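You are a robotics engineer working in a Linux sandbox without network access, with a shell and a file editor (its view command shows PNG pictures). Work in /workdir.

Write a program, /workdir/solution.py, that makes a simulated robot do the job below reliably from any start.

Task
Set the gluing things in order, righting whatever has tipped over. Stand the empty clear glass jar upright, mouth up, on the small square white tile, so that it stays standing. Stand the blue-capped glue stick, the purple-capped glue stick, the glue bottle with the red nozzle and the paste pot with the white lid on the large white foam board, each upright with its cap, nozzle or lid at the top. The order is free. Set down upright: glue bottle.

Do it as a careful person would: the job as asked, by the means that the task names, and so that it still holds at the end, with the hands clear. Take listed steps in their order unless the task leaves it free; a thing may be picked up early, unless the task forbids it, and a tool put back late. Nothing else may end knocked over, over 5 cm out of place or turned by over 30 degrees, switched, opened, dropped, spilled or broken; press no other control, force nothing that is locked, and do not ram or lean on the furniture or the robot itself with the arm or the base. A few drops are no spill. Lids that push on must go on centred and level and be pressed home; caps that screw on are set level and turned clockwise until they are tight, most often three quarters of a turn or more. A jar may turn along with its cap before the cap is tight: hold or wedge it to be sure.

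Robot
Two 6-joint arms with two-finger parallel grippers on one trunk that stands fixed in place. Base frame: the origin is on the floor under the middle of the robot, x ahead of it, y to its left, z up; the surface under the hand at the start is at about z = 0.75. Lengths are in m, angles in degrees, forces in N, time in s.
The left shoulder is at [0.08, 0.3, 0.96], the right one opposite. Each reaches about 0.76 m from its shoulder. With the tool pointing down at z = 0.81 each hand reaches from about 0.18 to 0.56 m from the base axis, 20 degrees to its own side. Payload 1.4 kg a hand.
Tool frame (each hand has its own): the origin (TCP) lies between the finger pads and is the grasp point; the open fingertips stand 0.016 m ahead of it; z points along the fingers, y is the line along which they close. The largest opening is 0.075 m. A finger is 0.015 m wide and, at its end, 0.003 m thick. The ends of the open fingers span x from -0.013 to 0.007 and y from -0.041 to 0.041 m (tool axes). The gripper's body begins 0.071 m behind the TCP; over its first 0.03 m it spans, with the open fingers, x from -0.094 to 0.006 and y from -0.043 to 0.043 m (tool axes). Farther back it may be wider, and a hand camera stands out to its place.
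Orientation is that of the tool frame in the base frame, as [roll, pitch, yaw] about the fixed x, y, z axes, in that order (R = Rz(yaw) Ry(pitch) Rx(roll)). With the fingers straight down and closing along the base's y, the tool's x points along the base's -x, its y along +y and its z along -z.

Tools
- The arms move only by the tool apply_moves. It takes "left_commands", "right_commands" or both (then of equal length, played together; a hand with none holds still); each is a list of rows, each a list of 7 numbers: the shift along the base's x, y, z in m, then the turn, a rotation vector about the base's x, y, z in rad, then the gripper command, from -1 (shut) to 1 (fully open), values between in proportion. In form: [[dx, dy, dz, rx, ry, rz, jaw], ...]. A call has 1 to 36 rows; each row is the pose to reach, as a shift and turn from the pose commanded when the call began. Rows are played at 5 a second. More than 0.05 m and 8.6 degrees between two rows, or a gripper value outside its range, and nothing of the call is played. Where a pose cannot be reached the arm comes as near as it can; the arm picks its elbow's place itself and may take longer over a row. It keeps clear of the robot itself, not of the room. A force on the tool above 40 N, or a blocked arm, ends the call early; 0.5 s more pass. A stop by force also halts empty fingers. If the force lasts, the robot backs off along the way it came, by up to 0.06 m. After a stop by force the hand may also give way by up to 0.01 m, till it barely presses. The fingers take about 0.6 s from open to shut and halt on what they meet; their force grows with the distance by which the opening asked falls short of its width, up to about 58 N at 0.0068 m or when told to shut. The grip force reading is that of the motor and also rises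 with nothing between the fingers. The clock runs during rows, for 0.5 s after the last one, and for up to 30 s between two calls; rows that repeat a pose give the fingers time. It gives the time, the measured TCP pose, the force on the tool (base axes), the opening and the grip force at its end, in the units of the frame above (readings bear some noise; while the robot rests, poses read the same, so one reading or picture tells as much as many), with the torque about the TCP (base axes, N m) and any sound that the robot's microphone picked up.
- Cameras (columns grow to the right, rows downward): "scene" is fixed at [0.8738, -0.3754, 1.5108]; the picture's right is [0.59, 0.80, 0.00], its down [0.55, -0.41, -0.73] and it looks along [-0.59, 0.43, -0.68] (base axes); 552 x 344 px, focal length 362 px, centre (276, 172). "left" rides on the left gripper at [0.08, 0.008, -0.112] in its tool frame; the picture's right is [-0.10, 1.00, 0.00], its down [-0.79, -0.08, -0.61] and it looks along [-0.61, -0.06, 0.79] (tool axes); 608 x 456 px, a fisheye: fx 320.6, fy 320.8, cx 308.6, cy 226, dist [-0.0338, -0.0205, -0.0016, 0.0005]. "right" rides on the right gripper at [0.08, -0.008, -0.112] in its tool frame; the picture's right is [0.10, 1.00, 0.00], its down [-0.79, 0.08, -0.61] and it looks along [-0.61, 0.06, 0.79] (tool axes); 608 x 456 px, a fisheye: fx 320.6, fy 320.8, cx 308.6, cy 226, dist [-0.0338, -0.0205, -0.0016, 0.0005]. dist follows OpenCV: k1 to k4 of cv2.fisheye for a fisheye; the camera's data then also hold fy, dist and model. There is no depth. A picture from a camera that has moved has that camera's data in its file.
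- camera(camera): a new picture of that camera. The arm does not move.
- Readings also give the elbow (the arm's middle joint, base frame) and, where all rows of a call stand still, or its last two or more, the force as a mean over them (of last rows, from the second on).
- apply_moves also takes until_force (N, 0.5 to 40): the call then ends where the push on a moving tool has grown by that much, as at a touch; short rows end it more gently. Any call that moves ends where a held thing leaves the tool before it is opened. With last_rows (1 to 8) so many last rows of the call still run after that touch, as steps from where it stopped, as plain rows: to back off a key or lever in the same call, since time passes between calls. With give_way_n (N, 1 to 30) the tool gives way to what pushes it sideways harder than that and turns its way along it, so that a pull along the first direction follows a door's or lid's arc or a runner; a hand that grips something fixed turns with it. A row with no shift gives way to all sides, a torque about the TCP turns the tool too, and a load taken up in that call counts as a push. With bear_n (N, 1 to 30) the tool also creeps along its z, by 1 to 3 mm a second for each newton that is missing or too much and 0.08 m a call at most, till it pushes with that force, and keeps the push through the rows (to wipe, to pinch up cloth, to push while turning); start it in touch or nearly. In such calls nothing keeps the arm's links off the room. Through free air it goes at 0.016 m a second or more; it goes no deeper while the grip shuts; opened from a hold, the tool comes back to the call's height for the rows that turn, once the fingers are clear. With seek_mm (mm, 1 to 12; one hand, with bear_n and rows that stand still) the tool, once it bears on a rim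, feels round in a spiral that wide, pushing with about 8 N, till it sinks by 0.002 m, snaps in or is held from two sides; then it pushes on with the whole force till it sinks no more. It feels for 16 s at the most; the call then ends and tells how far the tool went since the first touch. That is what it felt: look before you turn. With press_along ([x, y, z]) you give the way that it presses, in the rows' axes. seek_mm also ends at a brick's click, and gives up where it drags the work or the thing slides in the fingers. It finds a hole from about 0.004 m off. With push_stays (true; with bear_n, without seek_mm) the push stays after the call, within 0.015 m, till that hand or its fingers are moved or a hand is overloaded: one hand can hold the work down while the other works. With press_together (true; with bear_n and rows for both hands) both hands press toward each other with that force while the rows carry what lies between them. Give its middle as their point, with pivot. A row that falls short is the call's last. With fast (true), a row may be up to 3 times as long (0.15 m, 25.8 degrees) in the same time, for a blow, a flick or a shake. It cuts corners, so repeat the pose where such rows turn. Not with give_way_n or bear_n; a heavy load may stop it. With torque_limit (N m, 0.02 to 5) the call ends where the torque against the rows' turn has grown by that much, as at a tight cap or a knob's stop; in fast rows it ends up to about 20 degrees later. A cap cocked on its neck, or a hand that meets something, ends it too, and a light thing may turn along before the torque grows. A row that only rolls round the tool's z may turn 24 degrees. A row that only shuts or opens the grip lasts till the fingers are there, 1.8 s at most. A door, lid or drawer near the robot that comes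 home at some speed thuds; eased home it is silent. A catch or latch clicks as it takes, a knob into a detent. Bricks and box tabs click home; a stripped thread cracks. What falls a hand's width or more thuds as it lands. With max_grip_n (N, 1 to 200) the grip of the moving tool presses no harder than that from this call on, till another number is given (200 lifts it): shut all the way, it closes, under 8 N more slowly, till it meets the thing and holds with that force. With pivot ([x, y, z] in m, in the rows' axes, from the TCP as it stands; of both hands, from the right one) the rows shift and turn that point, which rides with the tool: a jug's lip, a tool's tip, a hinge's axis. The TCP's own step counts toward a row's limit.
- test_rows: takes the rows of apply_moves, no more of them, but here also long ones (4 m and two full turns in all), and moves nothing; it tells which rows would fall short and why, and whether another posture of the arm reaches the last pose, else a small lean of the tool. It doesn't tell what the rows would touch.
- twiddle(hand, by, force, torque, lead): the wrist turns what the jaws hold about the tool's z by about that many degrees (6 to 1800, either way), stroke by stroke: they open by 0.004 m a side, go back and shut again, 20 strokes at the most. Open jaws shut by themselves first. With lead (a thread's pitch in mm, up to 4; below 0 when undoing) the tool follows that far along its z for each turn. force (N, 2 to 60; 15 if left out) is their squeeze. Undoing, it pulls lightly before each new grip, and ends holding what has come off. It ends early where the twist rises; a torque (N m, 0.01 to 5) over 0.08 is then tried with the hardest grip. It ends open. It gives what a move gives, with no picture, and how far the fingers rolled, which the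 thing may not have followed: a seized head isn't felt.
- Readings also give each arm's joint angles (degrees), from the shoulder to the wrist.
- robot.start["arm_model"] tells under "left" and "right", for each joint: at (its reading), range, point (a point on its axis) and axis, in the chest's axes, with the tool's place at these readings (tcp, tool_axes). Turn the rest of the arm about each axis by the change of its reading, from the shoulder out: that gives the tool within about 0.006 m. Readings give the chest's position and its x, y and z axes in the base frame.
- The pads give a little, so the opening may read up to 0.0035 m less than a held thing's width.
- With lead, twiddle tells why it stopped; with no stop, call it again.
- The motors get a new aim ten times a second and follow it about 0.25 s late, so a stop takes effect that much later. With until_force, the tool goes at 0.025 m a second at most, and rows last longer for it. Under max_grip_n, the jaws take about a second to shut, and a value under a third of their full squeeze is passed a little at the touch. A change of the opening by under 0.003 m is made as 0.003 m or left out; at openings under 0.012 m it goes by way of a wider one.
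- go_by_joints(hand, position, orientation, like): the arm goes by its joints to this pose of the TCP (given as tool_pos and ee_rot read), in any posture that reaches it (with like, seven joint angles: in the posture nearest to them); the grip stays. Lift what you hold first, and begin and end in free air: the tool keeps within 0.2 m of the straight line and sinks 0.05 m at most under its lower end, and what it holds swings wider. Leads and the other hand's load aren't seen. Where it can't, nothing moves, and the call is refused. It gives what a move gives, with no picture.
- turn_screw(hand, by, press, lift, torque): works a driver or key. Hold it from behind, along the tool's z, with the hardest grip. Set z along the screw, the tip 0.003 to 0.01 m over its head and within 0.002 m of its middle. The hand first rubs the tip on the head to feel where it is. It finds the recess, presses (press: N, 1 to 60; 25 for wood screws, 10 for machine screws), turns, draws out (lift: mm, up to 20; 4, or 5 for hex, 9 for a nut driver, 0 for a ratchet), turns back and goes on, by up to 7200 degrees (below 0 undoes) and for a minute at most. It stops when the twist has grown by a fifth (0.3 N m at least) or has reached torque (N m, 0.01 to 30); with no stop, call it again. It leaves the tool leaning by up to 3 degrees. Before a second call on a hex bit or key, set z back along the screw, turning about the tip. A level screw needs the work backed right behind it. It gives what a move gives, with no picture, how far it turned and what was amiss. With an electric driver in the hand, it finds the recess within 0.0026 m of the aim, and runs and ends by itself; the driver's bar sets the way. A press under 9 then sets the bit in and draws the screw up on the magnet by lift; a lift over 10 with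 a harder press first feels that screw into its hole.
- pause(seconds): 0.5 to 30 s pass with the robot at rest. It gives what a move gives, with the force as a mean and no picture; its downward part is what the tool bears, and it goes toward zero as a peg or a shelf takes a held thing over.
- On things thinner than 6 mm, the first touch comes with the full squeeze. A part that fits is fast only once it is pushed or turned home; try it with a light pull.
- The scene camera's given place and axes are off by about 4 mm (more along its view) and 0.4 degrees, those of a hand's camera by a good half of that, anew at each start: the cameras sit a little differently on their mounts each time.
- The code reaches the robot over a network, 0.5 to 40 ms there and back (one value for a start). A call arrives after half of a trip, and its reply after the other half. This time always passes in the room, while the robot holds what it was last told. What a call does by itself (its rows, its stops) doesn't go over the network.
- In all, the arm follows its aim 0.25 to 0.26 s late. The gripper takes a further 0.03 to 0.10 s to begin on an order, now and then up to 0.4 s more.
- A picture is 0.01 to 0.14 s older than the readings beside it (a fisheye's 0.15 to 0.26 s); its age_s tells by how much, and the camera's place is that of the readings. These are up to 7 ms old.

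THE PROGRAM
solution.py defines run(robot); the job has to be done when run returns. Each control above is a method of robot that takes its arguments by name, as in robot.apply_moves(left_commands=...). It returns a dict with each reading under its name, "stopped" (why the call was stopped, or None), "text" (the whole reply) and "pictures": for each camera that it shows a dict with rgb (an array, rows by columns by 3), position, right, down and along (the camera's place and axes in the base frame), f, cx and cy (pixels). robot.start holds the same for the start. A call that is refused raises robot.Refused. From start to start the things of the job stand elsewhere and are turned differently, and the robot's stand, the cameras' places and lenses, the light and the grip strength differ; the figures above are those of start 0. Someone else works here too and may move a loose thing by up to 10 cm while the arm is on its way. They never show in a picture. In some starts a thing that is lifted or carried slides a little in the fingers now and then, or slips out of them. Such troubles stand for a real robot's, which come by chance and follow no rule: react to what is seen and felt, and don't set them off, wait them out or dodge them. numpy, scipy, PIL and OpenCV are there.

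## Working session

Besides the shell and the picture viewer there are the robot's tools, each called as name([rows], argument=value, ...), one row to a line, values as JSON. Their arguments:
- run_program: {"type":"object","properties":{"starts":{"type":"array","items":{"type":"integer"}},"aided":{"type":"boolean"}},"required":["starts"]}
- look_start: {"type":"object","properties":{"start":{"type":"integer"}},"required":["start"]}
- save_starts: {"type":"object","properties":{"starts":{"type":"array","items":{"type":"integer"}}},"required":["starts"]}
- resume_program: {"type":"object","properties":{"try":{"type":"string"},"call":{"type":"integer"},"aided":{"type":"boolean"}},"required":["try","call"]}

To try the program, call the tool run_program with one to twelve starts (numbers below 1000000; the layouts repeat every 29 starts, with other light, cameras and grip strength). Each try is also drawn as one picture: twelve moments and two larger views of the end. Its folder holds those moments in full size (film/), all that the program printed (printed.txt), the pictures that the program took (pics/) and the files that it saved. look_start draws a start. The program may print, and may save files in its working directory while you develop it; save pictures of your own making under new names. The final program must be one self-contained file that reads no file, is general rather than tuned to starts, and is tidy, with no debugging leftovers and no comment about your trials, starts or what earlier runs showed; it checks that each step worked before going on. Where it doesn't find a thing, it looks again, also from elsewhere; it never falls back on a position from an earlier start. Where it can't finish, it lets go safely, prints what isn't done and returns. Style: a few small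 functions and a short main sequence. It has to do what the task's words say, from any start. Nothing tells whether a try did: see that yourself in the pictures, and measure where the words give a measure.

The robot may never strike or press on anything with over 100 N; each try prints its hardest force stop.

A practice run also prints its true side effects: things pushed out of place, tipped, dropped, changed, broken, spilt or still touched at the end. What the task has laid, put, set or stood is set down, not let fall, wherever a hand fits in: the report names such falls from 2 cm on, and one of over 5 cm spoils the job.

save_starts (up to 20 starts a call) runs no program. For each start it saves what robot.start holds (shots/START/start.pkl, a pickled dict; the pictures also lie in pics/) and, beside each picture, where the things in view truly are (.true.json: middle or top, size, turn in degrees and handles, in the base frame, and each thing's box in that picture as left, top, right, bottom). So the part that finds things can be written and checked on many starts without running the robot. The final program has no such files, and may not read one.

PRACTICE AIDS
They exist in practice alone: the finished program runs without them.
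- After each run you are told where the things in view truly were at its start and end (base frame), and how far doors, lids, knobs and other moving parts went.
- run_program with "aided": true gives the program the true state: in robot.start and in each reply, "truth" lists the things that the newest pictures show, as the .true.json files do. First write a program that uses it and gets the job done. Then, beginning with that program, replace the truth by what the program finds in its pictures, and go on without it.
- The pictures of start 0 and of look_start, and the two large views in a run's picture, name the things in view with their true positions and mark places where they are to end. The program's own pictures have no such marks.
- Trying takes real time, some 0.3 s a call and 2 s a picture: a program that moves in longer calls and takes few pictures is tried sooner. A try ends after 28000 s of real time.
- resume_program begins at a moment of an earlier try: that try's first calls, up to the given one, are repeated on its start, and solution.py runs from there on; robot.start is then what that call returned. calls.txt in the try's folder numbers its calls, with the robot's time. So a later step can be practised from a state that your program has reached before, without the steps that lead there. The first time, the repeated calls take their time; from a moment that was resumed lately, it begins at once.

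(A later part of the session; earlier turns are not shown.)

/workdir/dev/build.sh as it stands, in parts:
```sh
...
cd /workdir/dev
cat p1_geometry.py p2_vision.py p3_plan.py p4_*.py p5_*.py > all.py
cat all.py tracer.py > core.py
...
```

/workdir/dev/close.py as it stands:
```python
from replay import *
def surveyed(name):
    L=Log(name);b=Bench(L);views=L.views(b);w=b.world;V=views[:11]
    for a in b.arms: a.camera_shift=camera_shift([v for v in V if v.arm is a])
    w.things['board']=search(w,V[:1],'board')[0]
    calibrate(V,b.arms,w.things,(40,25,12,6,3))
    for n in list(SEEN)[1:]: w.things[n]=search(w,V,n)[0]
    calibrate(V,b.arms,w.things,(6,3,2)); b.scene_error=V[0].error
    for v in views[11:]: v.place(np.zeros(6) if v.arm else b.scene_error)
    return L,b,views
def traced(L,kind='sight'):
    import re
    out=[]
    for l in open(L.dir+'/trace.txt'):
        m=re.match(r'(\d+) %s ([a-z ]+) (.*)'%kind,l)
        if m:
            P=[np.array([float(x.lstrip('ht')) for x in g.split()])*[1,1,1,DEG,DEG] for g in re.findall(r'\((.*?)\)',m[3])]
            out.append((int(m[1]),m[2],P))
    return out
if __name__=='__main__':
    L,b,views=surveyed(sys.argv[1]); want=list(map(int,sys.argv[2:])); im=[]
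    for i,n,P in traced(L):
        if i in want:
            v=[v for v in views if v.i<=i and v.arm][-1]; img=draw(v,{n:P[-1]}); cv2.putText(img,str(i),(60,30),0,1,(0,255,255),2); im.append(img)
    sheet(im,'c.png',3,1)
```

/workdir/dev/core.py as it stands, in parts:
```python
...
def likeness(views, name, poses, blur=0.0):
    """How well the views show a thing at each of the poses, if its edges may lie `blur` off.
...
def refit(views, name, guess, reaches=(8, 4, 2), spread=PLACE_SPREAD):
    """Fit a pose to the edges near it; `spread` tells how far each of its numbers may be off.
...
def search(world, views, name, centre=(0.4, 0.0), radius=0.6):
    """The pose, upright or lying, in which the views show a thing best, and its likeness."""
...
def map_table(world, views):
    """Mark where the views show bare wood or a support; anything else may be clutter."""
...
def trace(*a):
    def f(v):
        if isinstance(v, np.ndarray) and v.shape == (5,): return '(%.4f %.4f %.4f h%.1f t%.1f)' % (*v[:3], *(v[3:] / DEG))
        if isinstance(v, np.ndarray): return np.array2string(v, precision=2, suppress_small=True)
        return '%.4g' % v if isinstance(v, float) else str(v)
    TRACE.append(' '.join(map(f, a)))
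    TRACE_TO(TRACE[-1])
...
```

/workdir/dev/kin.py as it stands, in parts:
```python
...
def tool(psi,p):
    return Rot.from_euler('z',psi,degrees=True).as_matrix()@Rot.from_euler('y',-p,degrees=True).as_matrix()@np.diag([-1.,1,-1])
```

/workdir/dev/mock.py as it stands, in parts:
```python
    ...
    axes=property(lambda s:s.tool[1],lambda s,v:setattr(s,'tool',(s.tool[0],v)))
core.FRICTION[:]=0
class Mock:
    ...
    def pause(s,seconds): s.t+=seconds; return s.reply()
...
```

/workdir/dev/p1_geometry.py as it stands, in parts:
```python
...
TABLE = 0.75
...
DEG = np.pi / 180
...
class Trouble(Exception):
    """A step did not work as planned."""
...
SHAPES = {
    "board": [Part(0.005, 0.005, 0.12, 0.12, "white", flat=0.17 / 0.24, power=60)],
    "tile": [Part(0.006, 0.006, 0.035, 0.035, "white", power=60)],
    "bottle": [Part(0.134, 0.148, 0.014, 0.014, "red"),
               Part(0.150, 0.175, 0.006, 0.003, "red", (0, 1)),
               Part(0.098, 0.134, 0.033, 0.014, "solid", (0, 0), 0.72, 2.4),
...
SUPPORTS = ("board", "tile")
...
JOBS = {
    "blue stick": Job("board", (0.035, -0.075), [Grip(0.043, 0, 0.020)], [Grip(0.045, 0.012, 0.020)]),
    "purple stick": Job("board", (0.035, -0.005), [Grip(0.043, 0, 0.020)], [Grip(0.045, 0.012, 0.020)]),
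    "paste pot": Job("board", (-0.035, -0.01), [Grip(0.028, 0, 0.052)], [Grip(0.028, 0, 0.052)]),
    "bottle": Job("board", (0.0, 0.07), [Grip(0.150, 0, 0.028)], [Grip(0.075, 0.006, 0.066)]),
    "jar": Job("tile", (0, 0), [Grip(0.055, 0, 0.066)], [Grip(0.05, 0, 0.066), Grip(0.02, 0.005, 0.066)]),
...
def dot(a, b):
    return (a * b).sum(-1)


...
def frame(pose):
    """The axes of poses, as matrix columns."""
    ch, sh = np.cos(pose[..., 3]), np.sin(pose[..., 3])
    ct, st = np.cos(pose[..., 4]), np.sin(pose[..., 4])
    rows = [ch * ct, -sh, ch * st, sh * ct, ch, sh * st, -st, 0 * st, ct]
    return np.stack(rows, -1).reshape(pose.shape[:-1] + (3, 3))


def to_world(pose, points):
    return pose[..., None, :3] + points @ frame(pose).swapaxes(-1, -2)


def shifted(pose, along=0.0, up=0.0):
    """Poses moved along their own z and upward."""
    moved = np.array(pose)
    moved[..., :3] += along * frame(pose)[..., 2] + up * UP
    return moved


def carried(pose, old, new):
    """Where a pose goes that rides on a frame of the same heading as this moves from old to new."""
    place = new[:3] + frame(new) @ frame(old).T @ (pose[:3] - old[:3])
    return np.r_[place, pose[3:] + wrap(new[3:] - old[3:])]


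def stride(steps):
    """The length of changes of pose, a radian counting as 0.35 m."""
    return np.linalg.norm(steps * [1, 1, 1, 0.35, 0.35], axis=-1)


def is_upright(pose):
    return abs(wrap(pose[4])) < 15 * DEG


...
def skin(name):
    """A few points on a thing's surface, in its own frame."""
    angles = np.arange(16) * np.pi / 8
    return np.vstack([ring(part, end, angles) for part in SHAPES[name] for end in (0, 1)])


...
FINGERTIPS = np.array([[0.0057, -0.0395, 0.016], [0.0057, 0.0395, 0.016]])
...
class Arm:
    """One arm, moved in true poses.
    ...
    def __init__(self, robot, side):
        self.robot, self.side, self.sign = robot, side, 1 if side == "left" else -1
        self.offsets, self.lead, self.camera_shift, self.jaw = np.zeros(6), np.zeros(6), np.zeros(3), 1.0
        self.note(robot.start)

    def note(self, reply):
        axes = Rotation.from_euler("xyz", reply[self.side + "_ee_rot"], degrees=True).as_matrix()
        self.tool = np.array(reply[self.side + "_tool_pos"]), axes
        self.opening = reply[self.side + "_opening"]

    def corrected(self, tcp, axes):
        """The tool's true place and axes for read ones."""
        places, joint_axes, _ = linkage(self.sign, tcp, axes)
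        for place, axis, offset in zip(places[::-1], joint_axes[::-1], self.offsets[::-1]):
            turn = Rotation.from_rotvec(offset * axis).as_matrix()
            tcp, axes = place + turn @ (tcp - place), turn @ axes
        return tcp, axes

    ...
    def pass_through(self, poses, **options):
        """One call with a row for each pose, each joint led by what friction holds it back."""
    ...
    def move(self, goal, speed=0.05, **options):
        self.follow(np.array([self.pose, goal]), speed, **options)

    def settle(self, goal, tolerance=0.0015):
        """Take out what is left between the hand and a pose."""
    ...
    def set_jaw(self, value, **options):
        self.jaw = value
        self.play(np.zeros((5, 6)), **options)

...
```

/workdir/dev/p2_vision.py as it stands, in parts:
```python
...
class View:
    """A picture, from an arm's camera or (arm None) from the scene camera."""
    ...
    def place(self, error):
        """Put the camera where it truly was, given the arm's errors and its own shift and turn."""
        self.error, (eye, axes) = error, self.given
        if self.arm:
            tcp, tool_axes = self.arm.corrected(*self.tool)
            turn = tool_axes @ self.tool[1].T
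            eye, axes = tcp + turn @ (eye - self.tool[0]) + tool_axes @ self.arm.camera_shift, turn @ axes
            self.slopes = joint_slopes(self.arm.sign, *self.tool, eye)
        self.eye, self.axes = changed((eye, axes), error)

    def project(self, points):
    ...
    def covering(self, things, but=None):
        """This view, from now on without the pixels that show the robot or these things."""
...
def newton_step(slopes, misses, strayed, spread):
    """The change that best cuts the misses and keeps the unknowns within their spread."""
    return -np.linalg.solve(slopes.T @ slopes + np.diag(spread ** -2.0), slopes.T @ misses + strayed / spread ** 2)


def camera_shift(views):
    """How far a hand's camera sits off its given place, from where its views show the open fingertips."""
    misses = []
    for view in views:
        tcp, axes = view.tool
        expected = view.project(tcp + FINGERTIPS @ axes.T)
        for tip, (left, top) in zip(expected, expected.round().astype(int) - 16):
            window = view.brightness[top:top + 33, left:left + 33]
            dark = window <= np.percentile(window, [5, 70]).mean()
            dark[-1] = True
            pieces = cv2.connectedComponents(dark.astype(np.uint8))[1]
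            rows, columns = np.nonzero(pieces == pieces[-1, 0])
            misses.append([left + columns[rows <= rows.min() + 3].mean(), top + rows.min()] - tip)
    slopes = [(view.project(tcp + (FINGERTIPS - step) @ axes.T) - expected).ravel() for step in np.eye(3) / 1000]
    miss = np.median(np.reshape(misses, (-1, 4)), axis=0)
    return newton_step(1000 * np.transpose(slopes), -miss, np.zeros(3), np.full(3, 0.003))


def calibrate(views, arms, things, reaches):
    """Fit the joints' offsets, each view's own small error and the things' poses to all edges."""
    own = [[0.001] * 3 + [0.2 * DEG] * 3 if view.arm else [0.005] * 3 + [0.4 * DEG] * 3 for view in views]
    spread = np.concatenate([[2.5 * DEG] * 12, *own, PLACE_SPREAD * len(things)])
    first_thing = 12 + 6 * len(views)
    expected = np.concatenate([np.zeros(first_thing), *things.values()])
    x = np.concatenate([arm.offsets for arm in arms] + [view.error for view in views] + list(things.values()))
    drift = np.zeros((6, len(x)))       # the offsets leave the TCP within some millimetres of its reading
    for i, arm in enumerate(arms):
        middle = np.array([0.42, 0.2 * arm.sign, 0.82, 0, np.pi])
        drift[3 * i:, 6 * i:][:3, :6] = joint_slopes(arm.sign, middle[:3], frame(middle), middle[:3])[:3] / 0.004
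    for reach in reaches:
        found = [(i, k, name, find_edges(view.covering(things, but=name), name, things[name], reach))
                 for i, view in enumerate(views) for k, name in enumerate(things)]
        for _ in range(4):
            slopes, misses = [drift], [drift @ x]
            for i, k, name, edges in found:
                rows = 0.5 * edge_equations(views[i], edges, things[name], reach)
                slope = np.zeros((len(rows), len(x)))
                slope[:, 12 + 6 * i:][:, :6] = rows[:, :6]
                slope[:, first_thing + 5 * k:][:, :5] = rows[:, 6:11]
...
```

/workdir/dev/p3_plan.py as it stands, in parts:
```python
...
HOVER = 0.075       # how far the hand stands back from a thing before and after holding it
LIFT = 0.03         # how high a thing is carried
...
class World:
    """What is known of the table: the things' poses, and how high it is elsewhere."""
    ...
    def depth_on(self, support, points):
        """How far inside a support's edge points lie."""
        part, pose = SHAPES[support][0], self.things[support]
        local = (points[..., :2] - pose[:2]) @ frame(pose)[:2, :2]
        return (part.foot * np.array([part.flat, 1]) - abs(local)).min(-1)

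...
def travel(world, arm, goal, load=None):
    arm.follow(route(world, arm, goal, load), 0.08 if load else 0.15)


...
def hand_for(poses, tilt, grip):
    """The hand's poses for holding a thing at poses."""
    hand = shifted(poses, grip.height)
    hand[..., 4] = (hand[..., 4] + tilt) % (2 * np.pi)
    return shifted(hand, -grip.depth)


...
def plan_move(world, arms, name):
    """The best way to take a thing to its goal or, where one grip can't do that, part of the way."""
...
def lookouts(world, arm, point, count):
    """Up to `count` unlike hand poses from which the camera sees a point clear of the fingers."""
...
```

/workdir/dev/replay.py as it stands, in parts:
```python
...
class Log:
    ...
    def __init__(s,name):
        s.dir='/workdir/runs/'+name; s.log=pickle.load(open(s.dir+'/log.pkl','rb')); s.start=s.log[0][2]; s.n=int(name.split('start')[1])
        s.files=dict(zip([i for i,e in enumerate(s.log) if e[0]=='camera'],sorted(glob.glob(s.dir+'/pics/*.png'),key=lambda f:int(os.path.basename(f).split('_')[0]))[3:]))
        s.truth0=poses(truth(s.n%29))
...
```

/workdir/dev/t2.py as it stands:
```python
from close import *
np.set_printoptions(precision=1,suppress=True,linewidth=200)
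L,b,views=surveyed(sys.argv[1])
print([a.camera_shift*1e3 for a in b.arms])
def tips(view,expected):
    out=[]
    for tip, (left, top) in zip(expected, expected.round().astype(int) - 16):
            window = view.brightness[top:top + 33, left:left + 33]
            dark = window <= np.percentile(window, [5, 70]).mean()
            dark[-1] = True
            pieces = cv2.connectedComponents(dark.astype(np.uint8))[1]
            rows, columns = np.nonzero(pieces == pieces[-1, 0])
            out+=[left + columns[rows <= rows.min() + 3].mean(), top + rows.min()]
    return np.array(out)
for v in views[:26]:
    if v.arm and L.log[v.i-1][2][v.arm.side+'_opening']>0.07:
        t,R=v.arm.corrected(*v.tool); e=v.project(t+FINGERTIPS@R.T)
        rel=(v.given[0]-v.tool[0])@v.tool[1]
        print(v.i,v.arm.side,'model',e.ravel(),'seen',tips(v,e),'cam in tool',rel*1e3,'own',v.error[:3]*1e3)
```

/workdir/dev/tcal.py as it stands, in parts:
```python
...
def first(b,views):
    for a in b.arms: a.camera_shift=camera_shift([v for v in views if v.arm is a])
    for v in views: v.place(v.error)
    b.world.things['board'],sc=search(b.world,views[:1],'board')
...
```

```bash
cd /workdir/dev; python - <<'E'
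s=open('p1_geometry.py').read()
s=s.replace('''        self.offsets, self.lead, self.camera_shift, self.jaw = np.zeros(6), np.zeros(6), np.zeros(3), 1.0
        self.note(robot.start)
''','''        self.offsets, self.lead, self.jaw = np.zeros(6), np.zeros(6), 1.0
        self.note(robot.start)
        self.camera = (robot.start["pictures"][side]["position"] - self.tool[0]) @ self.tool[1]
''')
open('p1_geometry.py','w').write(s)
s=open('p2_vision.py').read()
s=s.replace('''            turn = tool_axes @ self.tool[1].T
            eye, axes = tcp + turn @ (eye - self.tool[0]) + tool_axes @ self.arm.camera_shift, turn @ axes
''','''            eye, axes = tcp + tool_axes @ self.arm.camera, tool_axes @ self.tool[1].T @ axes
''')
old=s[s.index("def camera_shift("):s.index("def calibrate(")]
new='''def camera_shift(views):
    """How far a hand's camera sits off its given place, from where its views show the open fingertips."""
    view, brightness = views[0], np.percentile([view.brightness for view in views], 75, axis=0)
    tcp, axes = view.arm.corrected(*view.tool)
    expected, tips = view.project(tcp + FINGERTIPS @ axes.T), []
    for left, top in expected.round().astype(int) - 16:
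        window = brightness[top:top + 33, left:left + 33]
        dark = window <= np.percentile(window, [5, 70]).mean()
        dark[-1] = True
        pieces = cv2.connectedComponents(dark.astype(np.uint8))[1]
        rows, columns = np.nonzero(pieces == pieces[-1, 0])
        tips.append([left + columns[rows <= rows.min() + 3].mean(), top + rows.min()])
    slopes = [(view.project(tcp + (FINGERTIPS - step) @ axes.T) - expected).ravel() for step in np.eye(3) / 1000]
    return newton_step(1000 * np.transpose(slopes), (expected - tips).ravel(), np.zeros(3), np.full(3, 0.003))


'''
s=s.replace(old,new)
s=s.replace('''    for reach in reaches:
        found = [(i, k, name''','''    for view in views:
        view.place(view.error)
    for reach in reaches:
        found = [(i, k, name''')
open('p2_vision.py','w').write(s)
s=open('close.py').read()
s=s.replace("a.camera_shift=camera_shift([v for v in V if v.arm is a])","a.camera+=camera_shift([v for v in V if v.arm is a])")
open('close.py','w').write(s)
s=open('replay.py').read()
s=s.replace("s.start=s.log[0][2];","s.start=s.log[0][2];")
open('replay.py','w').write(s)
E
sed -i 's/a.camera_shift=camera_shift/a.camera+=camera_shift/; s/a.camera_shift\*1e3/a.camera*1e3/' tcal.py t2.py
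cat > p5_job.py <<'E'


# ---------------------------------------------------------------- the job

# The least likeness at which a thing counts as seen, in the order in which things are sought.
SEEN = {"board": 0.3, "bottle": 0.25, "blue stick": 0.2, "purple stick": 0.2, "tile": 0.3,
        "paste pot": 0.25, "paint pot": 0.3, "jar": 0.15}
GRIP_FORCE = 25
GUARD = 15          # the rise in force that stops the hand near a thing
STANDING = [0.01, 0.01, 0.002, 1e-5, 1e-5]
LYING = [0.01, 0.01, 0.002, 0.05, 1e-5]
HELD = [0.004, 0.004, 0.004, 1e-5, 0.1]


class Bench:
    """The robot with its two arms and what it knows of the table."""

    def __init__(self, robot):
        self.robot, self.world, self.scene_error = robot, World(), np.zeros(6)
        self.arms = [Arm(robot, "left"), Arm(robot, "right")]

    def look(self, arm=None):
        """A view from an arm's camera, or from the scene camera."""
        reply = self.robot.pause(seconds=0.5)
        for each in self.arms:
            each.note(reply)
        camera = arm.side if arm else "scene"
        view = View(self.robot.camera(camera=camera)["pictures"][camera], arm, self.arms)
        if not arm:
            view.place(self.scene_error)
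        return view

    def park(self, arm):
        goal = np.array([0.28, 0.56 * arm.sign, 1.02, 0.5 * arm.sign, 155 * DEG])
        if stride(goal - arm.pose) > 0.04:
            travel(self.world, arm, goal)

    def look_round(self, arm, aims):
        """Views from an arm's camera, high above all things: for each (point, count), that many of the point."""
        views, unknown = [], World()
        for point, count in aims:
            for pose in lookouts(unknown, arm, point, count):
                travel(unknown, arm, pose)
                views.append(self.look(arm))
        self.park(arm)
        return views

    def find(self, name, views, centre=(0.4, 0.0), radius=0.6):
        """Find a thing in the views; failing that, look again all over the table."""
        for again in range(3):
            if again:
                views, centre, radius = [self.look()], (0.4, 0.0), 0.6
                for arm in self.arms:
                    views += self.look_round(arm, [(np.array([0.34 + 0.08 * again, y * arm.sign, TABLE]), 1)
                                                   for y in (0.05, 0.22, 0.4)])
            pose, score = search(self.world, views, name, centre, radius)
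            trace("find", name, pose, score)
            if score > SEEN[name]:
                self.world.things[name] = pose
                return
        raise Trouble(f"the {name} was not found")

    def survey(self):
        """Look the table over with all cameras, calibrate the arms on the way, and find the things."""
        things = self.world.things
        for arm in self.arms:
            arm.move(arm.pose + [0, 0, 0.12, 0, -20 * DEG], 0.15)
            self.park(arm)
        views = [self.look()]
        self.find("board", views)
        for arm in self.arms:
            own = self.look_round(arm, [(things["board"][:3], 3), (np.array([0.48, 0.22 * arm.sign, TABLE]), 2)])
            arm.camera += camera_shift(own)
            views += own
        calibrate(views, self.arms, things, (40, 25, 12, 6, 3))
        for name in list(SEEN)[1:]:
            self.find(name, views)
        calibrate(views, self.arms, things, (6, 3, 2))
        self.scene_error = views[0].error
        map_table(self.world, views)

    def review(self, points):
        """Look at some places anew from above, and find again whatever is no longer where it was."""
        for arm in self.arms:
            self.park(arm)
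        views, things = [self.look()], self.world.things
        for arm in self.arms:
            views += self.look_round(arm, [(point, 2 + (point[1] * arm.sign > 0)) for point in points
                                           if point[1] * arm.sign > -0.15])
        for name in SEEN:
            seen = [view.covering(things, but=name) for view in views]
            pose = refit(seen, name, things[name], (4, 2))
            score = likeness(seen, name, pose[None])[0][0]
            trace("review", name, pose, score)
            if name in JOBS or score < SEEN[name]:
                self.find(name, views, things[name][:2], 0.2)

    def sight(self, arm, name, guess, spread):
        """A thing's pose as the hand's camera shows it from close by."""
        views = [self.look(arm).covering(self.world.things, but=name)]
        pose = refit(views, name, guess, (14, 7, 3), spread)
        score, shown = likeness(views, name, pose[None])
        trace("sight", name, guess, pose, score, shown)
        return pose, score[0]

    def take(self, plan):
        """Go up to a thing, looking on the way, and grip it; gives its pose as it then stands."""
        arm, name, pose = plan.arm, plan.name, plan.source
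        travel(self.world, arm, shifted(hand_for(pose, plan.tilt, plan.grip), -HOVER))
        self.look()
        for back in (HOVER / 2, 0, 0):
            pose, score = self.sight(arm, name, np.r_[pose[:2], plan.source[2], pose[3:]], STANDING if is_upright(pose) else LYING)
            if score < 0.6 * SEEN[name] or stride(pose - plan.source) > 0.035:
                raise Trouble(f"the {name} is no longer where it was")
            goal = shifted(hand_for(pose, plan.tilt, plan.grip), -back)
            if stride(goal - arm.pose) > 0.015:
                arm.move(goal, until_force=GUARD)
            arm.settle(goal)
        arm.set_jaw(-1.0, max_grip_n=GRIP_FORCE)
        trace("grip", name, arm.opening)
        if abs(arm.opening - plan.grip.width) > 0.006:
            raise Trouble(f"the fingers did not close on the {name}")
        across = frame(arm.pose)[:, 1]
        return pose + np.r_[across * dot(across, arm.pose[:3] - pose[:3]), 0, 0]

    def set_down(self, arm, goal):
        """Lower the hand toward a pose in small steps till the thing in it stands, and let go."""
        arm.move(shifted(goal, up=0.008), 0.03, until_force=GUARD)
        stalled = 0
        while stalled < 2 and arm.pose[2] > goal[2] - 0.012:
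            height = arm.pose[2]
            arm.pass_through([np.r_[goal[:2], height - 0.003, goal[3:]]] * 2)
            stalled = stalled + 1 if height - arm.pose[2] < 0.001 else 0
            trace("lower", (arm.pose - goal)[:3] * 1e3)
        self.let_go(arm)

    def let_go(self, arm):
        arm.set_jaw(1.0)
        arm.move(shifted(arm.pose, -HOVER, 0.005))

    def transfer(self, plan):
        """Take a thing, carry it just above the table and set it down."""
        arm, name = plan.arm, plan.name
        for other in self.arms:
            if other is not arm:
                self.park(other)
        pose = self.take(plan)
        hand = arm.pose
        load = name, (to_world(pose, skin(name)) - hand[:3]) @ frame(hand)
        arm.move(shifted(hand, up=LIFT))
        self.sight(arm, name, carried(pose, hand, arm.pose), HELD)
        above = carried(hand, pose, shifted(plan.target, up=LIFT))
        travel(self.world, arm, above, load)
        arm.settle(above)
        self.look()
        self.sight(arm, name, carried(pose, hand, arm.pose), HELD)
        self.world.things[name] = plan.target
        self.set_down(arm, shifted(above, up=-LIFT))
        self.sight(arm, name, plan.target, STANDING if is_upright(plan.target) else LYING)

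    def recover(self, plan):
        """After a trouble: let go safely, draw back, and look how things stand."""
        arm = plan.arm
        spot = np.r_[arm.pose[:2], TABLE]
        if arm.holding:
            self.set_down(arm, shifted(arm.pose, up=-LIFT))
        else:
            self.let_go(arm)
        arm.move(shifted(arm.pose, up=0.05))
        self.world.things[plan.name] = np.r_[spot[:2], self.world.things[plan.name][2:]]
        self.review([spot])

    def is_done(self, name):
        pose = self.world.things.get(name)
        return (pose is not None and is_upright(pose)
                and self.world.depth_on(JOBS[name].support, pose) > SHAPES[name][-1].foot - 0.008)


def run(robot):
    bench = Bench(robot)
    bench.survey()
    for _ in range(12):
        left = [name for name in JOBS if not bench.is_done(name)]
        if not left:
            break
        plan = plan_move(bench.world, bench.arms, left[0])
        trace("plan", plan.name, plan.arm.side, plan.cost, hand_for(plan.source, plan.tilt, plan.grip), hand_for(plan.target, plan.tilt, plan.grip))
        try:
            bench.transfer(plan)
        except Trouble as trouble:
            print(trouble)
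            trace("TROUBLE", trouble)
            bench.recover(plan)
    bench.review([bench.world.things[support][:3] for support in SUPPORTS])
    print("left:", [name for name in JOBS if not bench.is_done(name)])
E
./build.sh dev; python t2.py 009_start0 | cut -c1-90 | sed -n '1,3p;8,14p'; python mock.py 0 2>&1 | grep -vE "lower|settle|sight" | cut -c1-150 | tail -32
```

```text
[array([  78.8,    5.9, -111.1]), array([  78.7,   -5. , -111.8])]
9 left model [225.4 192.1 393.3 177.8] seen [228.6 191.  396.6 177. ] cam in tool [  79.1 
12 left model [229.1 191.5 397.4 177.5] seen [228.6 191.  396.5 177. ] cam in tool [  79.2
28 right model [218.5 175.2 385.6 188.4] seen [218.7 176.  382.2 189. ] cam in tool [  78.
32 right model [219.1 175.1 386.7 189.3] seen [219.2 159.  386.7 189. ] cam in tool [  80.
35 right model [217.4 175.6 384.5 189.3] seen [219.3 176.  386.9 190. ] cam in tool [  80.
38 right model [220.1 175.3 388.2 189.4] seen [219.3 176.  386.8 190. ] cam in tool [  79.
42 right model [219.3 175.9 386.7 189.5] seen [219.3 176.  386.9 190. ] cam in tool [  79.
46 right model [219.6 176.  387.  189.8] seen [219.3 176.  387.  190. ] cam in tool [  79.
54 right model [219.4 175.9 386.8 189.5] seen [219.3 176.  387.  190. ] cam in tool [  79.
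review board (0.3716 -0.2004 0.7500 h-0.8 t-0.0) 0.4306
review bottle (0.4925 -0.0198 0.7500 h1.7 t0.0) 0.4569
find bottle (0.4925 -0.0198 0.7500 h2.1 t0.0) 0.4564
review blue stick (0.4012 -0.2724 0.7550 h-13.8 t0.0) 0.3082
find blue stick (0.4012 -0.2724 0.7550 h-7.6 t0.0) 0.3059
review purple stick (0.5474 -0.1413 0.7500 h-5.5 t0.0) 0.196
find purple stick (0.5355 -0.1469 0.7500 h-7.0 t-0.0) 0.2641
review tile (0.3468 0.1709 0.7500 h98.8 t-0.0) 0.2266
find tile (0.3432 0.1815 0.7500 h90.0 t0.0) 0.2465
find tile (0.3428 0.1700 0.7500 h97.9 t0.0) 0.663
review paste pot (0.3838 -0.0019 0.7500 h-13.6 t-0.0) 0.2512
find paste pot (0.3838 -0.0019 0.7500 h-3.6 t-0.0) 0.255
review paint pot (0.4293 0.2256 0.7500 h6.8 t0.0) 0.2477
find paint pot (0.4308 0.2301 0.7500 h-11.6 t0.0) 0.2939
find paint pot (0.4264 0.2180 0.7500 h6.6 t0.0) 0.7414
review jar (0.5651 0.2144 0.7830 h179.1 t90.0) 0.4032
find jar (0.5658 0.2140 0.7830 h176.5 t90.0) 0.3961
review board (0.3714 -0.1992 0.7500 h-0.6 t0.0) 0.4069
review bottle (0.4916 -0.0174 0.7500 h3.3 t0.0) 0.2335
find bottle (0.4854 -0.0141 0.7500 h183.9 t0.0) 0.3933
review blue stick (0.3993 -0.2698 0.7550 h-6.2 t0.0) 0.2276
find blue stick (0.3953 -0.2682 0.7550 h-0.4 t0.0) 0.2605
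review purple stick (0.5350 -0.1501 0.7500 h-12.4 t-0.0) 0.3926
find purple stick (0.5326 -0.1509 0.7500 h-1.5 t-0.0) 0.3957
review tile (0.3413 0.1693 0.7500 h98.3 t-0.0) 0.5387
review paste pot (0.3836 0.0006 0.7500 h-5.2 t-0.0) 0.2968
find paste pot (0.3824 0.0009 0.7500 h8.2 t-0.0) 0.3033
review paint pot (0.4249 0.2166 0.7500 h-2.1 t0.0) 0.3926
review jar (0.5637 0.2153 0.7830 h179.1 t90.0) 0.2688
find jar (0.4837 0.2148 0.7830 h366.5 t90.0) 0.3508
left: ['purple stick', 'paste pot', 'bottle', 'jar']
calls 619 pics 252 robot s 1589 cpu 146 {'jar': 112, 'bottle': 42, 'paste pot': 133, 'paint pot': 70, 'blue stick': -4, 'purple stick': 12, 'table': 1
```

```bash
cd /workdir/dev; timeout 40 python -u mock.py 0 2>&1 | grep -vE "lower|settle" | cut -c1-150 | head -40
```

```text
== start 0
find board (0.3802 -0.1961 0.7500 h-0.1 t-0.0) 0.7435
find bottle (0.4929 -0.0285 0.7500 h13.4 t0.0) 0.2878
find blue stick (0.5168 -0.2478 0.7500 h-9.3 t0.0) 0.5179
find purple stick (0.5366 -0.1613 0.7500 h-5.4 t-0.0) 0.4649
find tile (0.3475 0.1652 0.7500 h8.0 t-0.0) 0.3013
find paste pot (0.3857 -0.0097 0.7500 h7.5 t-0.0) 0.2785
find paint pot (0.4366 0.2123 0.7500 h-22.4 t0.0) 0.3022
find jar (0.4953 0.2114 0.7830 h-1.7 t90.0) 0.3208
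plan blue stick right 1.478 (0.5180 -0.2387 0.7930 h60.0 t155.0) (0.4047 -0.2740 0.7980 h-60.0 t155.0)
sight blue stick (0.5180 -0.2387 0.7500 h60.0 t0.0) (0.5149 -0.2312 0.7503 h60.0 t0.0) [0.28] [119.67]
sight blue stick (0.5149 -0.2312 0.7500 h60.0 t0.0) (0.5222 -0.2198 0.7515 h60.0 t0.0) [0.38] [112.79]
sight blue stick (0.5222 -0.2198 0.7500 h60.0 t0.0) (0.5264 -0.2149 0.7534 h60.0 t0.0) [0.67] [104.38]
grip blue stick 0
the fingers did not close on the blue stick
TROUBLE the fingers did not close on the blue stick
review board (0.3711 -0.2004 0.7500 h-0.8 t0.0) 0.3251
review bottle (0.4896 -0.0184 0.7500 h1.5 t0.0) 0.2123
find bottle (0.5125 -0.0191 0.7500 h16.1 t0.0) 0.2374
find bottle (0.4916 -0.0159 0.7500 h2.5 t-0.0) 0.5016
review blue stick (0.5180 -0.2142 0.7500 h-10.4 t0.0) -0.04836
find blue stick (0.5225 -0.2378 0.7500 h-3.1 t-0.0) 0.3003
review purple stick (0.5419 -0.1510 0.7500 h-3.0 t0.0) 0.4013
find purple stick (0.5422 -0.1511 0.7500 h-13.3 t0.0) 0.398
review tile (0.3440 0.1790 0.7500 h5.2 t-0.0) 0.3939
review paste pot (0.3825 -0.0025 0.7500 h-2.0 t-0.0) 0.2099
find paste pot (0.3935 0.1824 0.7820 h223.7 t90.0) 0.2864
review paint pot (0.4242 0.2161 0.7500 h-15.7 t0.0) 0.4612
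review jar (0.4930 0.2184 0.7830 h-1.8 t90.0) 0.4969
find jar (0.5656 0.2181 0.7830 h180.5 t90.0) 0.452
plan blue stick right 1.48 (0.5225 -0.2378 0.7930 h60.0 t155.0) (0.4047 -0.2740 0.7980 h-60.0 t155.0)
sight blue stick (0.5225 -0.2378 0.7500 h60.0 t-0.0) (0.5158 -0.2301 0.7502 h60.0 t-0.0) [0.29] [110.56]
sight blue stick (0.5158 -0.2301 0.7500 h60.0 t-0.0) (0.5230 -0.2187 0.7516 h60.0 t0.0) [0.4] [112.82]
sight blue stick (0.5230 -0.2187 0.7500 h60.0 t0.0) (0.5255 -0.2162 0.7543 h60.0 t0.0) [0.65] [93.51]
grip blue stick 0
the fingers did not close on the blue stick
TROUBLE the fingers did not close on the blue stick
review board (0.3712 -0.2005 0.7500 h-0.9 t0.0) 0.3253
review bottle (0.4904 -0.0162 0.7500 h2.7 t-0.0) 0.2092
find bottle (0.5123 -0.0191 0.7500 h17.2 t0.0) 0.2516
```

```bash
cd /workdir/dev; sed -i 's/^core.FRICTION\[:\]=0/core.FRICTION[:]=0; core.camera_shift=lambda v:np.zeros(3)/' mock.py; timeout 200 python -u mock.py 0 2>&1 | grep -vE "lower|settle|sight" | cut -c1-190 | tail -32
```

```text
plan paste pot left 3.282 (0.3888 0.0042 0.7780 h-15.0 t145.0) (0.3433 -0.2043 0.7830 h-30.0 t145.0)
   mock: gripped paste pot off -0.5 mm, width 52
grip paste pot 0.052
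   mock: released paste pot (0.347 -0.205 0.745 h0 t0) low -9.3 mm
plan bottle right 1.193 (0.4975 -0.0134 0.9000 h2.2 t145.0) (0.3785 -0.1244 0.9050 h60.0 t145.0)
   mock: gripped bottle off 0.0 mm, width 27
grip bottle 0.027
   mock: released bottle (0.382 -0.124 0.745 h5 t0) low -8.3 mm
plan jar left 10.36 (0.5446 0.2239 0.7830 h0.8 t155.0) (0.4926 0.0203 0.7830 h-75.0 t155.0)
   mock: gripped jar off -0.5 mm, width 66
grip jar 0.066
   mock: released jar (0.482 0.068 0.772 h-75 t89) low -10.8 mm
plan jar right 3.802 (0.4926 0.0203 0.7830 h-75.0 t215.0) (0.3447 0.1743 0.8060 h60.0 t125.0)
   mock: gripped jar off -0.5 mm, width 66
grip jar 0.066
   mock: released jar (0.349 0.176 0.744 h8 t0) low -11.1 mm
review board (0.3785 -0.1946 0.7500 h-0.2 t-0.0) 0.8073
review bottle (0.3807 -0.1233 0.7550 h48.4 t0.0) 0.4375
find bottle (0.3808 -0.1233 0.7550 h173.2 t-0.0) 0.4553
review blue stick (0.4162 -0.2685 0.7550 h54.0 t-0.0) 0.6227
find blue stick (0.4162 -0.2685 0.7550 h-5.9 t-0.0) 0.6226
review purple stick (0.4163 -0.1975 0.7550 h67.2 t-0.0) 0.5763
find purple stick (0.4163 -0.1974 0.7550 h-8.0 t-0.0) 0.5754
review tile (0.3447 0.1748 0.7500 h8.7 t-0.0) 0.7293
review paste pot (0.3425 -0.2022 0.7550 h-30.0 t-0.0) 0.0565
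find paste pot (0.4576 -0.2718 0.7810 h199.6 t90.0) 0.2279
find paste pot (0.4511 -0.1175 0.7760 h129.9 t90.0) 0.2566
review paint pot (0.4296 0.2230 0.7500 h0.9 t0.0) 0.7559
review jar (0.3485 0.1758 0.7560 h59.5 t-0.0) 0.5437
find jar (0.3486 0.1759 0.7560 h-0.0 t0.0) 0.5429
left: ['paste pot']
calls 231 pics 73 robot s 535 cpu 45 {'jar': 1, 'bottle': 18, 'paste pot': 8, 'paint pot': 28, 'blue stick': 5, 'purple stick': 4, 'table': 7}
```

run_program(starts=[0,1,3,5], aided=true)

```text
start 0: the program ran to its end; ended at 716 s after 373 calls; force stops 0; side effects: none; picture: runs/010_start0/film.png
truly, at the start (base frame, m): rinsing jar middle [0.541, 0.225, 0.782], turned -89.0 degrees; drip tile middle [0.345, 0.175, 0.753], turned -171.0 degrees; white glue bottle middle [0.5, -0.013, 0.837], turned -85.0 degrees; foam base board top [0.38, -0.196, 0.755], turned -90.0 degrees; glue stick middle [0.53, -0.236, 0.791], turned -90.0 degrees; glue stick middle [0.55, -0.146, 0.791], turned -90.0 degrees; paste pot middle [0.39, 0.004, 0.775], turned -90.0 degrees; paint pot lid middle [0.43, 0.224, 0.797], turned -90.0 degrees; paint pot middle [0.43, 0.224, 0.775], turned -90.0 degrees; glue stick cap middle [0.53, -0.236, 0.822], turned -90.0 degrees; foam base board middle [0.38, -0.196, 0.752], turned -90.0 degrees; blue glue stick knob middle [0.53, -0.236, 0.756], turned to -0.0 degrees (shut 0.0, open 720.0); glue stick cap middle [0.55, -0.146, 0.822], turned -90.0 degrees; paper swim ring middle [0.58, -0.285, 0.75], its own corners [[0.569, -0.274, 0.75], [0.569, -0.296, 0.75], [0.591, -0.296, 0.75], [0.591, -0.274, 0.75]], 100% lying open; paper swim ring middle [0.585, -0.215, 0.75], its own corners [[0.574, -0.204, 0.75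], [0.574, -0.226, 0.75], [0.596, -0.226, 0.75], [0.596, -0.204, 0.75]], 100% lying open; wooden parasol stand middle [0.65, -0.245, 0.763], turned -90.0 degrees
truly, at the end (base frame, m): rinsing jar middle [0.343, 0.171, 0.8], turned -15.0 degrees; drip tile middle [0.345, 0.175, 0.753], turned -171.0 degrees; white glue bottle middle [0.378, -0.127, 0.842], turned -32.0 degrees; foam base board top [0.38, -0.196, 0.755], turned -90.0 degrees; glue stick middle [0.415, -0.272, 0.796], turned -92.0 degrees; glue stick middle [0.413, -0.205, 0.796], turned -30.0 degrees; paste pot middle [0.344, -0.204, 0.78], turned -105.0 degrees; glue stick cap middle [0.415, -0.272, 0.827], turned -92.0 degrees; blue glue stick knob middle [0.415, -0.272, 0.761], turned to 0.1 degrees (shut 0.0, open 720.0); paint pot lid middle [0.43, 0.224, 0.797], turned -90.0 degrees; paste pot lid middle [0.344, -0.204, 0.802], turned -105.0 degrees; glue stick cap middle [0.413, -0.205, 0.827], turned -30.0 degrees; paint pot middle [0.43, 0.224, 0.775], turned -90.0 degrees
truly, parts that move: blue glue stick knob turns from 0 (shut) to 720 (open) degrees: -0 at the start, -0 to 0.1 on the way, 0.1 at the end; hot glue rod slides from 0 (shut) to 45 (open) mm: 0 at the start, 0 to 0 on the way, 0 at the end; purple glue stick knob turns from 0 (shut) to 720 (open) degrees: -0 at the start, -0 to -0 on the way, 0 at the end; black binder clip jaw turns from 0 (shut) to 38 (open) degrees: -0 at the start, -0 to -0 on the way, -0 at the end; black binder clip upper wire turns from 0 (shut) to 160 (open) degrees: -0 at the start, -0 to -0 on the way, -0 at the end; black binder clip lower wire turns from 0 (shut) to 160 (open) degrees: -0 at the start, -0 to -0 on the way, -0 at the end
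.things[support][:3] for support in SUPPORTS])
    ~~~~~~~~~~~~^^^^^^^^^^^^^^^^^^^^^^^^^^^^^^^^^^^^^^^^^^^^^^^^^^^^^^^^^^^
  File "solution.py", line 937, in review
    self.find(name, views, things[name][:2], 0.2)
    ~~~~~~~~~^^^^^^^^^^^^^^^^^^^^^^^^^^^^^^^^^^^^
  File "solution.py", line 902, in find
    raise Trouble(f"the {name} was not found")
<run_path>.Trouble: the paste pot was not found

start 1: the program ran to its end; ended at 1203 s after 394 calls; force stops 0; side effects: none; picture: runs/010_start1/film.png
truly, at the start (base frame, m): rinsing jar middle [0.591, 0.31, 0.782], turned -89.0 degrees; drip tile middle [0.415, 0.205, 0.753], turned 69.0 degrees; white glue bottle middle [0.558, 0.082, 0.837], turned 168.0 degrees; foam base board top [0.43, -0.111, 0.755], turned -90.0 degrees; glue stick middle [0.58, -0.151, 0.791], turned -90.0 degrees; glue stick middle [0.6, -0.061, 0.791], turned -90.0 degrees; paste pot middle [0.44, 0.089, 0.775], turned -90.0 degrees; foam base board middle [0.43, -0.111, 0.752], turned -90.0 degrees; glue stick cap middle [0.58, -0.151, 0.822], turned -90.0 degrees; blue glue stick knob middle [0.58, -0.151, 0.756], turned to -0.0 degrees (shut 0.0, open 720.0); paper swim ring middle [0.63, -0.335, 0.75], its own corners [[0.619, -0.324, 0.75], [0.619, -0.346, 0.75], [0.641, -0.346, 0.75], [0.641, -0.324, 0.75]], 100% lying open; paper swim ring middle [0.635, -0.265, 0.75], its own corners [[0.624, -0.254, 0.75], [0.624, -0.276, 0.75], [0.646, -0.276, 0.75], [0.646, -0.254, 0.75]], 100% lying open; paint pot lid middle [0.48, 0.309, 0.797], turned -90.0 degrees; paint pot middle [0.48, 0.309, 0.775], turned -90.0 degrees; glue stick cap middle [0.6, -0.061, 0.822], turned -90.0 degrees; wooden parasol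 stand middle [0.7, -0.295, 0.763], turned -90.0 degrees
truly, at the end (base frame, m): rinsing jar middle [0.591, 0.31, 0.782], turned -89.0 degrees; drip tile middle [0.415, 0.205, 0.753], turned 69.0 degrees; white glue bottle middle [0.558, 0.082, 0.837], turned 168.0 degrees; foam base board top [0.43, -0.111, 0.755], turned -90.0 degrees; glue stick middle [0.58, -0.151, 0.791], turned -90.0 degrees; glue stick middle [0.6, -0.061, 0.791], turned -90.0 degrees; paste pot middle [0.44, 0.089, 0.775], turned -90.0 degrees; paint pot lid middle [0.48, 0.309, 0.797], turned -90.0 degrees; paint pot middle [0.48, 0.309, 0.775], turned -90.0 degrees
truly, parts that move: blue glue stick knob turns from 0 (shut) to 720 (open) degrees: -0 at the start, -0 to -0 on the way, -0 at the end; purple glue stick knob turns from 0 (shut) to 720 (open) degrees: -0 at the start, -0 to -0 on the way, -0 at the end; black binder clip jaw turns from 0 (shut) to 38 (open) degrees: -0 at the start, -0 to -0 on the way, -0 at the end; black binder clip upper wire turns from 0 (shut) to 160 (open) degrees: -0 at the start, -0 to -0 on the way, -0 at the end
the blue stick is no longer where it was
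the blue stick is no longer where it was
the blue stick is no longer where it was
the blue stick is no longer where it was
the blue stick is no longer where it was
the blue stick is no longer where it was
the blue stick is no longer where it was
the blue stick is no longer where it was
the blue stick is no longer where it was
the blue stick is no longer where it was
the blue stick is no longer where it was
the blue stick is no longer where it was
left: ['blue stick', 'purple stick', 'paste pot', 'bottle', 'jar']

start 3: the program ran to its end; ended at 1169 s after 382 calls; force stops 0; side effects: none; picture: runs/010_start3/film.png
truly, at the start (base frame, m): rinsing jar middle [0.541, 0.182, 0.782], turned -89.0 degrees; drip tile middle [0.448, 0.09, 0.753], turned 137.0 degrees; white glue bottle middle [0.473, -0.069, 0.837], turned -81.0 degrees; foam base board top [0.38, -0.239, 0.755], turned -90.0 degrees; glue stick middle [0.53, -0.279, 0.791], turned -90.0 degrees; glue stick middle [0.55, -0.189, 0.791], turned -90.0 degrees; paste pot middle [0.39, -0.039, 0.775], turned -90.0 degrees; glue stick cap middle [0.53, -0.279, 0.822], turned -90.0 degrees; foam base board middle [0.38, -0.239, 0.752], turned -90.0 degrees; paint pot lid middle [0.43, 0.181, 0.797], turned -90.0 degrees; paint pot middle [0.43, 0.181, 0.775], turned -90.0 degrees; blue glue stick knob middle [0.53, -0.279, 0.756], turned to -0.0 degrees (shut 0.0, open 720.0); glue stick cap middle [0.55, -0.189, 0.822], turned -90.0 degrees; paper swim ring middle [0.58, -0.335, 0.75], its own corners [[0.569, -0.324, 0.75], [0.569, -0.346, 0.75], [0.591, -0.346, 0.75], [0.591, -0.324, 0.75]], 100% lying open; paper swim ring middle [0.585, -0.265, 0.75], its own corners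 [[0.574, -0.254, 0.75], [0.574, -0.276, 0.75], [0.596, -0.276, 0.75], [0.596, -0.254, 0.75]], 100% lying open; paste pot lid middle [0.39, -0.039, 0.797], turned -90.0 degrees
truly, at the end (base frame, m): rinsing jar middle [0.541, 0.182, 0.782], turned -89.0 degrees; drip tile middle [0.448, 0.09, 0.753], turned 137.0 degrees; white glue bottle middle [0.473, -0.069, 0.837], turned -81.0 degrees; foam base board top [0.38, -0.239, 0.755], turned -90.0 degrees; glue stick middle [0.53, -0.279, 0.791], turned -90.0 degrees; glue stick middle [0.55, -0.189, 0.791], turned -90.0 degrees; paste pot middle [0.39, -0.039, 0.775], turned -90.0 degrees; glue stick cap middle [0.53, -0.279, 0.822], turned -90.0 degrees; foam base board middle [0.38, -0.239, 0.752], turned -90.0 degrees; blue glue stick knob middle [0.53, -0.279, 0.756], turned to -0.0 degrees (shut 0.0, open 720.0); paper swim ring middle [0.58, -0.335, 0.75], its own corners [[0.569, -0.324, 0.75], [0.569, -0.346, 0.75], [0.591, -0.346, 0.75], [0.591, -0.324, 0.75]], 100% lying open
truly, parts that move: blue glue stick knob turns from 0 (shut) to 720 (open) degrees: -0 at the start, -0 to -0 on the way, -0 at the end; hot glue rod slides from 0 (shut) to 45 (open) mm: 0 at the start, 0 to 0 on the way, 0 at the end; purple glue stick knob turns from 0 (shut) to 720 (open) degrees: -0 at the start, -0 to -0 on the way, -0 at the end; black binder clip jaw turns from 0 (shut) to 38 (open) degrees: -0 at the start, -0 to -0 on the way, -0 at the end; black binder clip upper wire turns from 0 (shut) to 160 (open) degrees: -0 at the start, -0 to -0 on the way, -0 at the end; glue gun switch slides from 0 (shut) to 8 (open) mm: 0 at the start, 0 to 0 on the way, 0 at the end
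the blue stick is no longer where it was
the blue stick is no longer where it was
the blue stick is no longer where it was
the blue stick is no longer where it was
the blue stick is no longer where it was
the blue stick is no longer where it was
the blue stick is no longer where it was
the blue stick is no longer where it was
the blue stick is no longer where it was
the blue stick is no longer where it was
the blue stick is no longer where it was
the blue stick is no longer where it was
left: ['blue stick', 'purple stick', 'paste pot', 'bottle', 'jar']

start 5: the program ran to its end; ended at 609 s after 297 calls; force stops 0; side effects: none; picture: runs/010_start5/film.png
truly, at the start (base frame, m): rinsing jar middle [0.715, 0.092, 0.782], turned -134.0 degrees; drip tile middle [0.554, 0.125, 0.753], turned -93.0 degrees; white glue bottle middle [0.497, -0.083, 0.837], turned 17.0 degrees; foam base board top [0.304, -0.092, 0.755], turned -135.0 degrees; glue stick middle [0.382, -0.226, 0.791], turned -135.0 degrees; glue stick middle [0.46, -0.177, 0.791], turned -135.0 degrees; paste pot middle [0.453, 0.042, 0.775], turned -135.0 degrees; glue stick cap middle [0.382, -0.226, 0.822], turned -135.0 degrees; blue glue stick knob middle [0.382, -0.226, 0.756], turned to -0.0 degrees (shut 0.0, open 720.0); glue stick cap middle [0.46, -0.177, 0.822], turned -135.0 degrees; paper swim ring middle [0.524, -0.315, 0.75], its own corners [[0.524, -0.299, 0.75], [0.509, -0.315, 0.75], [0.524, -0.33, 0.75], [0.54, -0.315, 0.75]], 100% lying open; paper air bed middle [0.529, -0.314, 0.75], its own corners [[0.521, -0.299, 0.75], [0.512, -0.317, 0.75], [0.541, -0.33, 0.75], [0.549, -0.313, 0.75]], 100% lying open; paper swim ring middle [0.297, -0.389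, 0.75], its own corners [[0.297, -0.373, 0.75], [0.282, -0.389, 0.75], [0.297, -0.404, 0.75], [0.312, -0.389, 0.75]], 100% lying open; purple glue stick knob middle [0.46, -0.177, 0.756], turned to -0.0 degrees (shut 0.0, open 720.0); wooden parasol stand middle [0.322, -0.456, 0.763], turned -135.0 degrees; paper parasol middle [0.556, -0.38, 0.774], turned -120.0 degrees
truly, at the end (base frame, m): rinsing jar middle [0.685, -0.004, 0.783], turned -16.0 degrees; drip tile middle [0.554, 0.125, 0.753], turned -93.0 degrees; white glue bottle middle [0.349, -0.042, 0.842], turned 16.0 degrees; glue stick middle [0.276, -0.172, 0.796], turned 135.0 degrees; glue stick middle [0.325, -0.122, 0.796], turned -165.0 degrees; paste pot middle [0.271, -0.068, 0.78], turned -135.0 degrees; hot glue rod middle [0.315, -0.671, 0.868], slid to 0.0 (shut 0.0, open 0.045); glue gun switch middle [0.291, -0.703, 0.889], slid to 0.0 (shut 0.0, open 0.008); hot glue gun middle [0.262, -0.742, 0.818], turned -127.0 degrees; glue gun trigger middle [0.268, -0.733, 0.831], slid to -0.0 (shut 0.0, open 0.01); wooden parasol stand middle [0.322, -0.456, 0.763], turned -135.0 degrees; paper swim ring middle [0.244, -0.435, 0.75], its own corners [[0.244, -0.419, 0.75], [0.229, -0.435, 0.75], [0.244, -0.45, 0.75], [0.259, -0.435, 0.75]], 100% lying open; paper swim ring middle [0.297, -0.389, 0.75], its own corners [[0.297, -0.373, 0.75], [0.282, -0.389, 0.75], [0.297, -0.404, 0.75], [0.312, -0.389, 0.75]], 100% lying open; wiping cloth middle [0.477, -0.625, 0.751], its own corners [[0.479, -0.509, 0.751], [0.368, -0.619, 0.751], [0.474, -0.733, 0.751], [0.585, -0.623, 0.751]], 100% lying open; paste brush middle [0.343, -0.824, 0.754], turned -137.0 degrees; art brush middle [0.375,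 -0.849, 0.755], turned -131.0 degrees
truly, parts that move: blue glue stick knob turns from 0 (shut) to 720 (open) degrees: -0 at the start, -0 to -0 on the way, -0 at the end; purple glue stick knob turns from 0 (shut) to 720 (open) degrees: -0 at the start, -0 to -0 on the way, 0 at the end; hot glue rod slides from 0 (shut) to 45 (open) mm: 0 at the start, 0 to 0 on the way, 0 at the end; black binder clip jaw turns from 0 (shut) to 38 (open) degrees: -0 at the start, -0 to -0 on the way, -0 at the end; black binder clip upper wire turns from 0 (shut) to 160 (open) degrees: -0 at the start, -0 to -0 on the way, -0 at the end; black binder clip lower wire turns from 0 (shut) to 160 (open) degrees: -0 at the start, -0 to -0 on the way, -0 at the end; glue gun switch slides from 0 (shut) to 8 (open) mm: 0 at the start, 0 to 0 on the way, 0 at the end; glue gun trigger slides from 0 (shut) to 10 (open) mm: -0 at the start, -0 to -0 on the way, -0 at the end
the jar is no longer where it was
the hand fell short of its pose
(plan)
    ~~~~~~~~~~~~~^^^^^^
  File "solution.py", line 1012, in recover
    self.review([spot])
    ~~~~~~~~~~~^^^^^^^^
  File "solution.py", line 937, in review
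    self.find(name, views, things[name][:2], 0.2)
    ~~~~~~~~~^^^^^^^^^^^^^^^^^^^^^^^^^^^^^^^^^^^^
  File "solution.py", line 902, in find
    raise Trouble(f"the {name} was not found")
<run_path>.Trouble: the paste pot was not found
```

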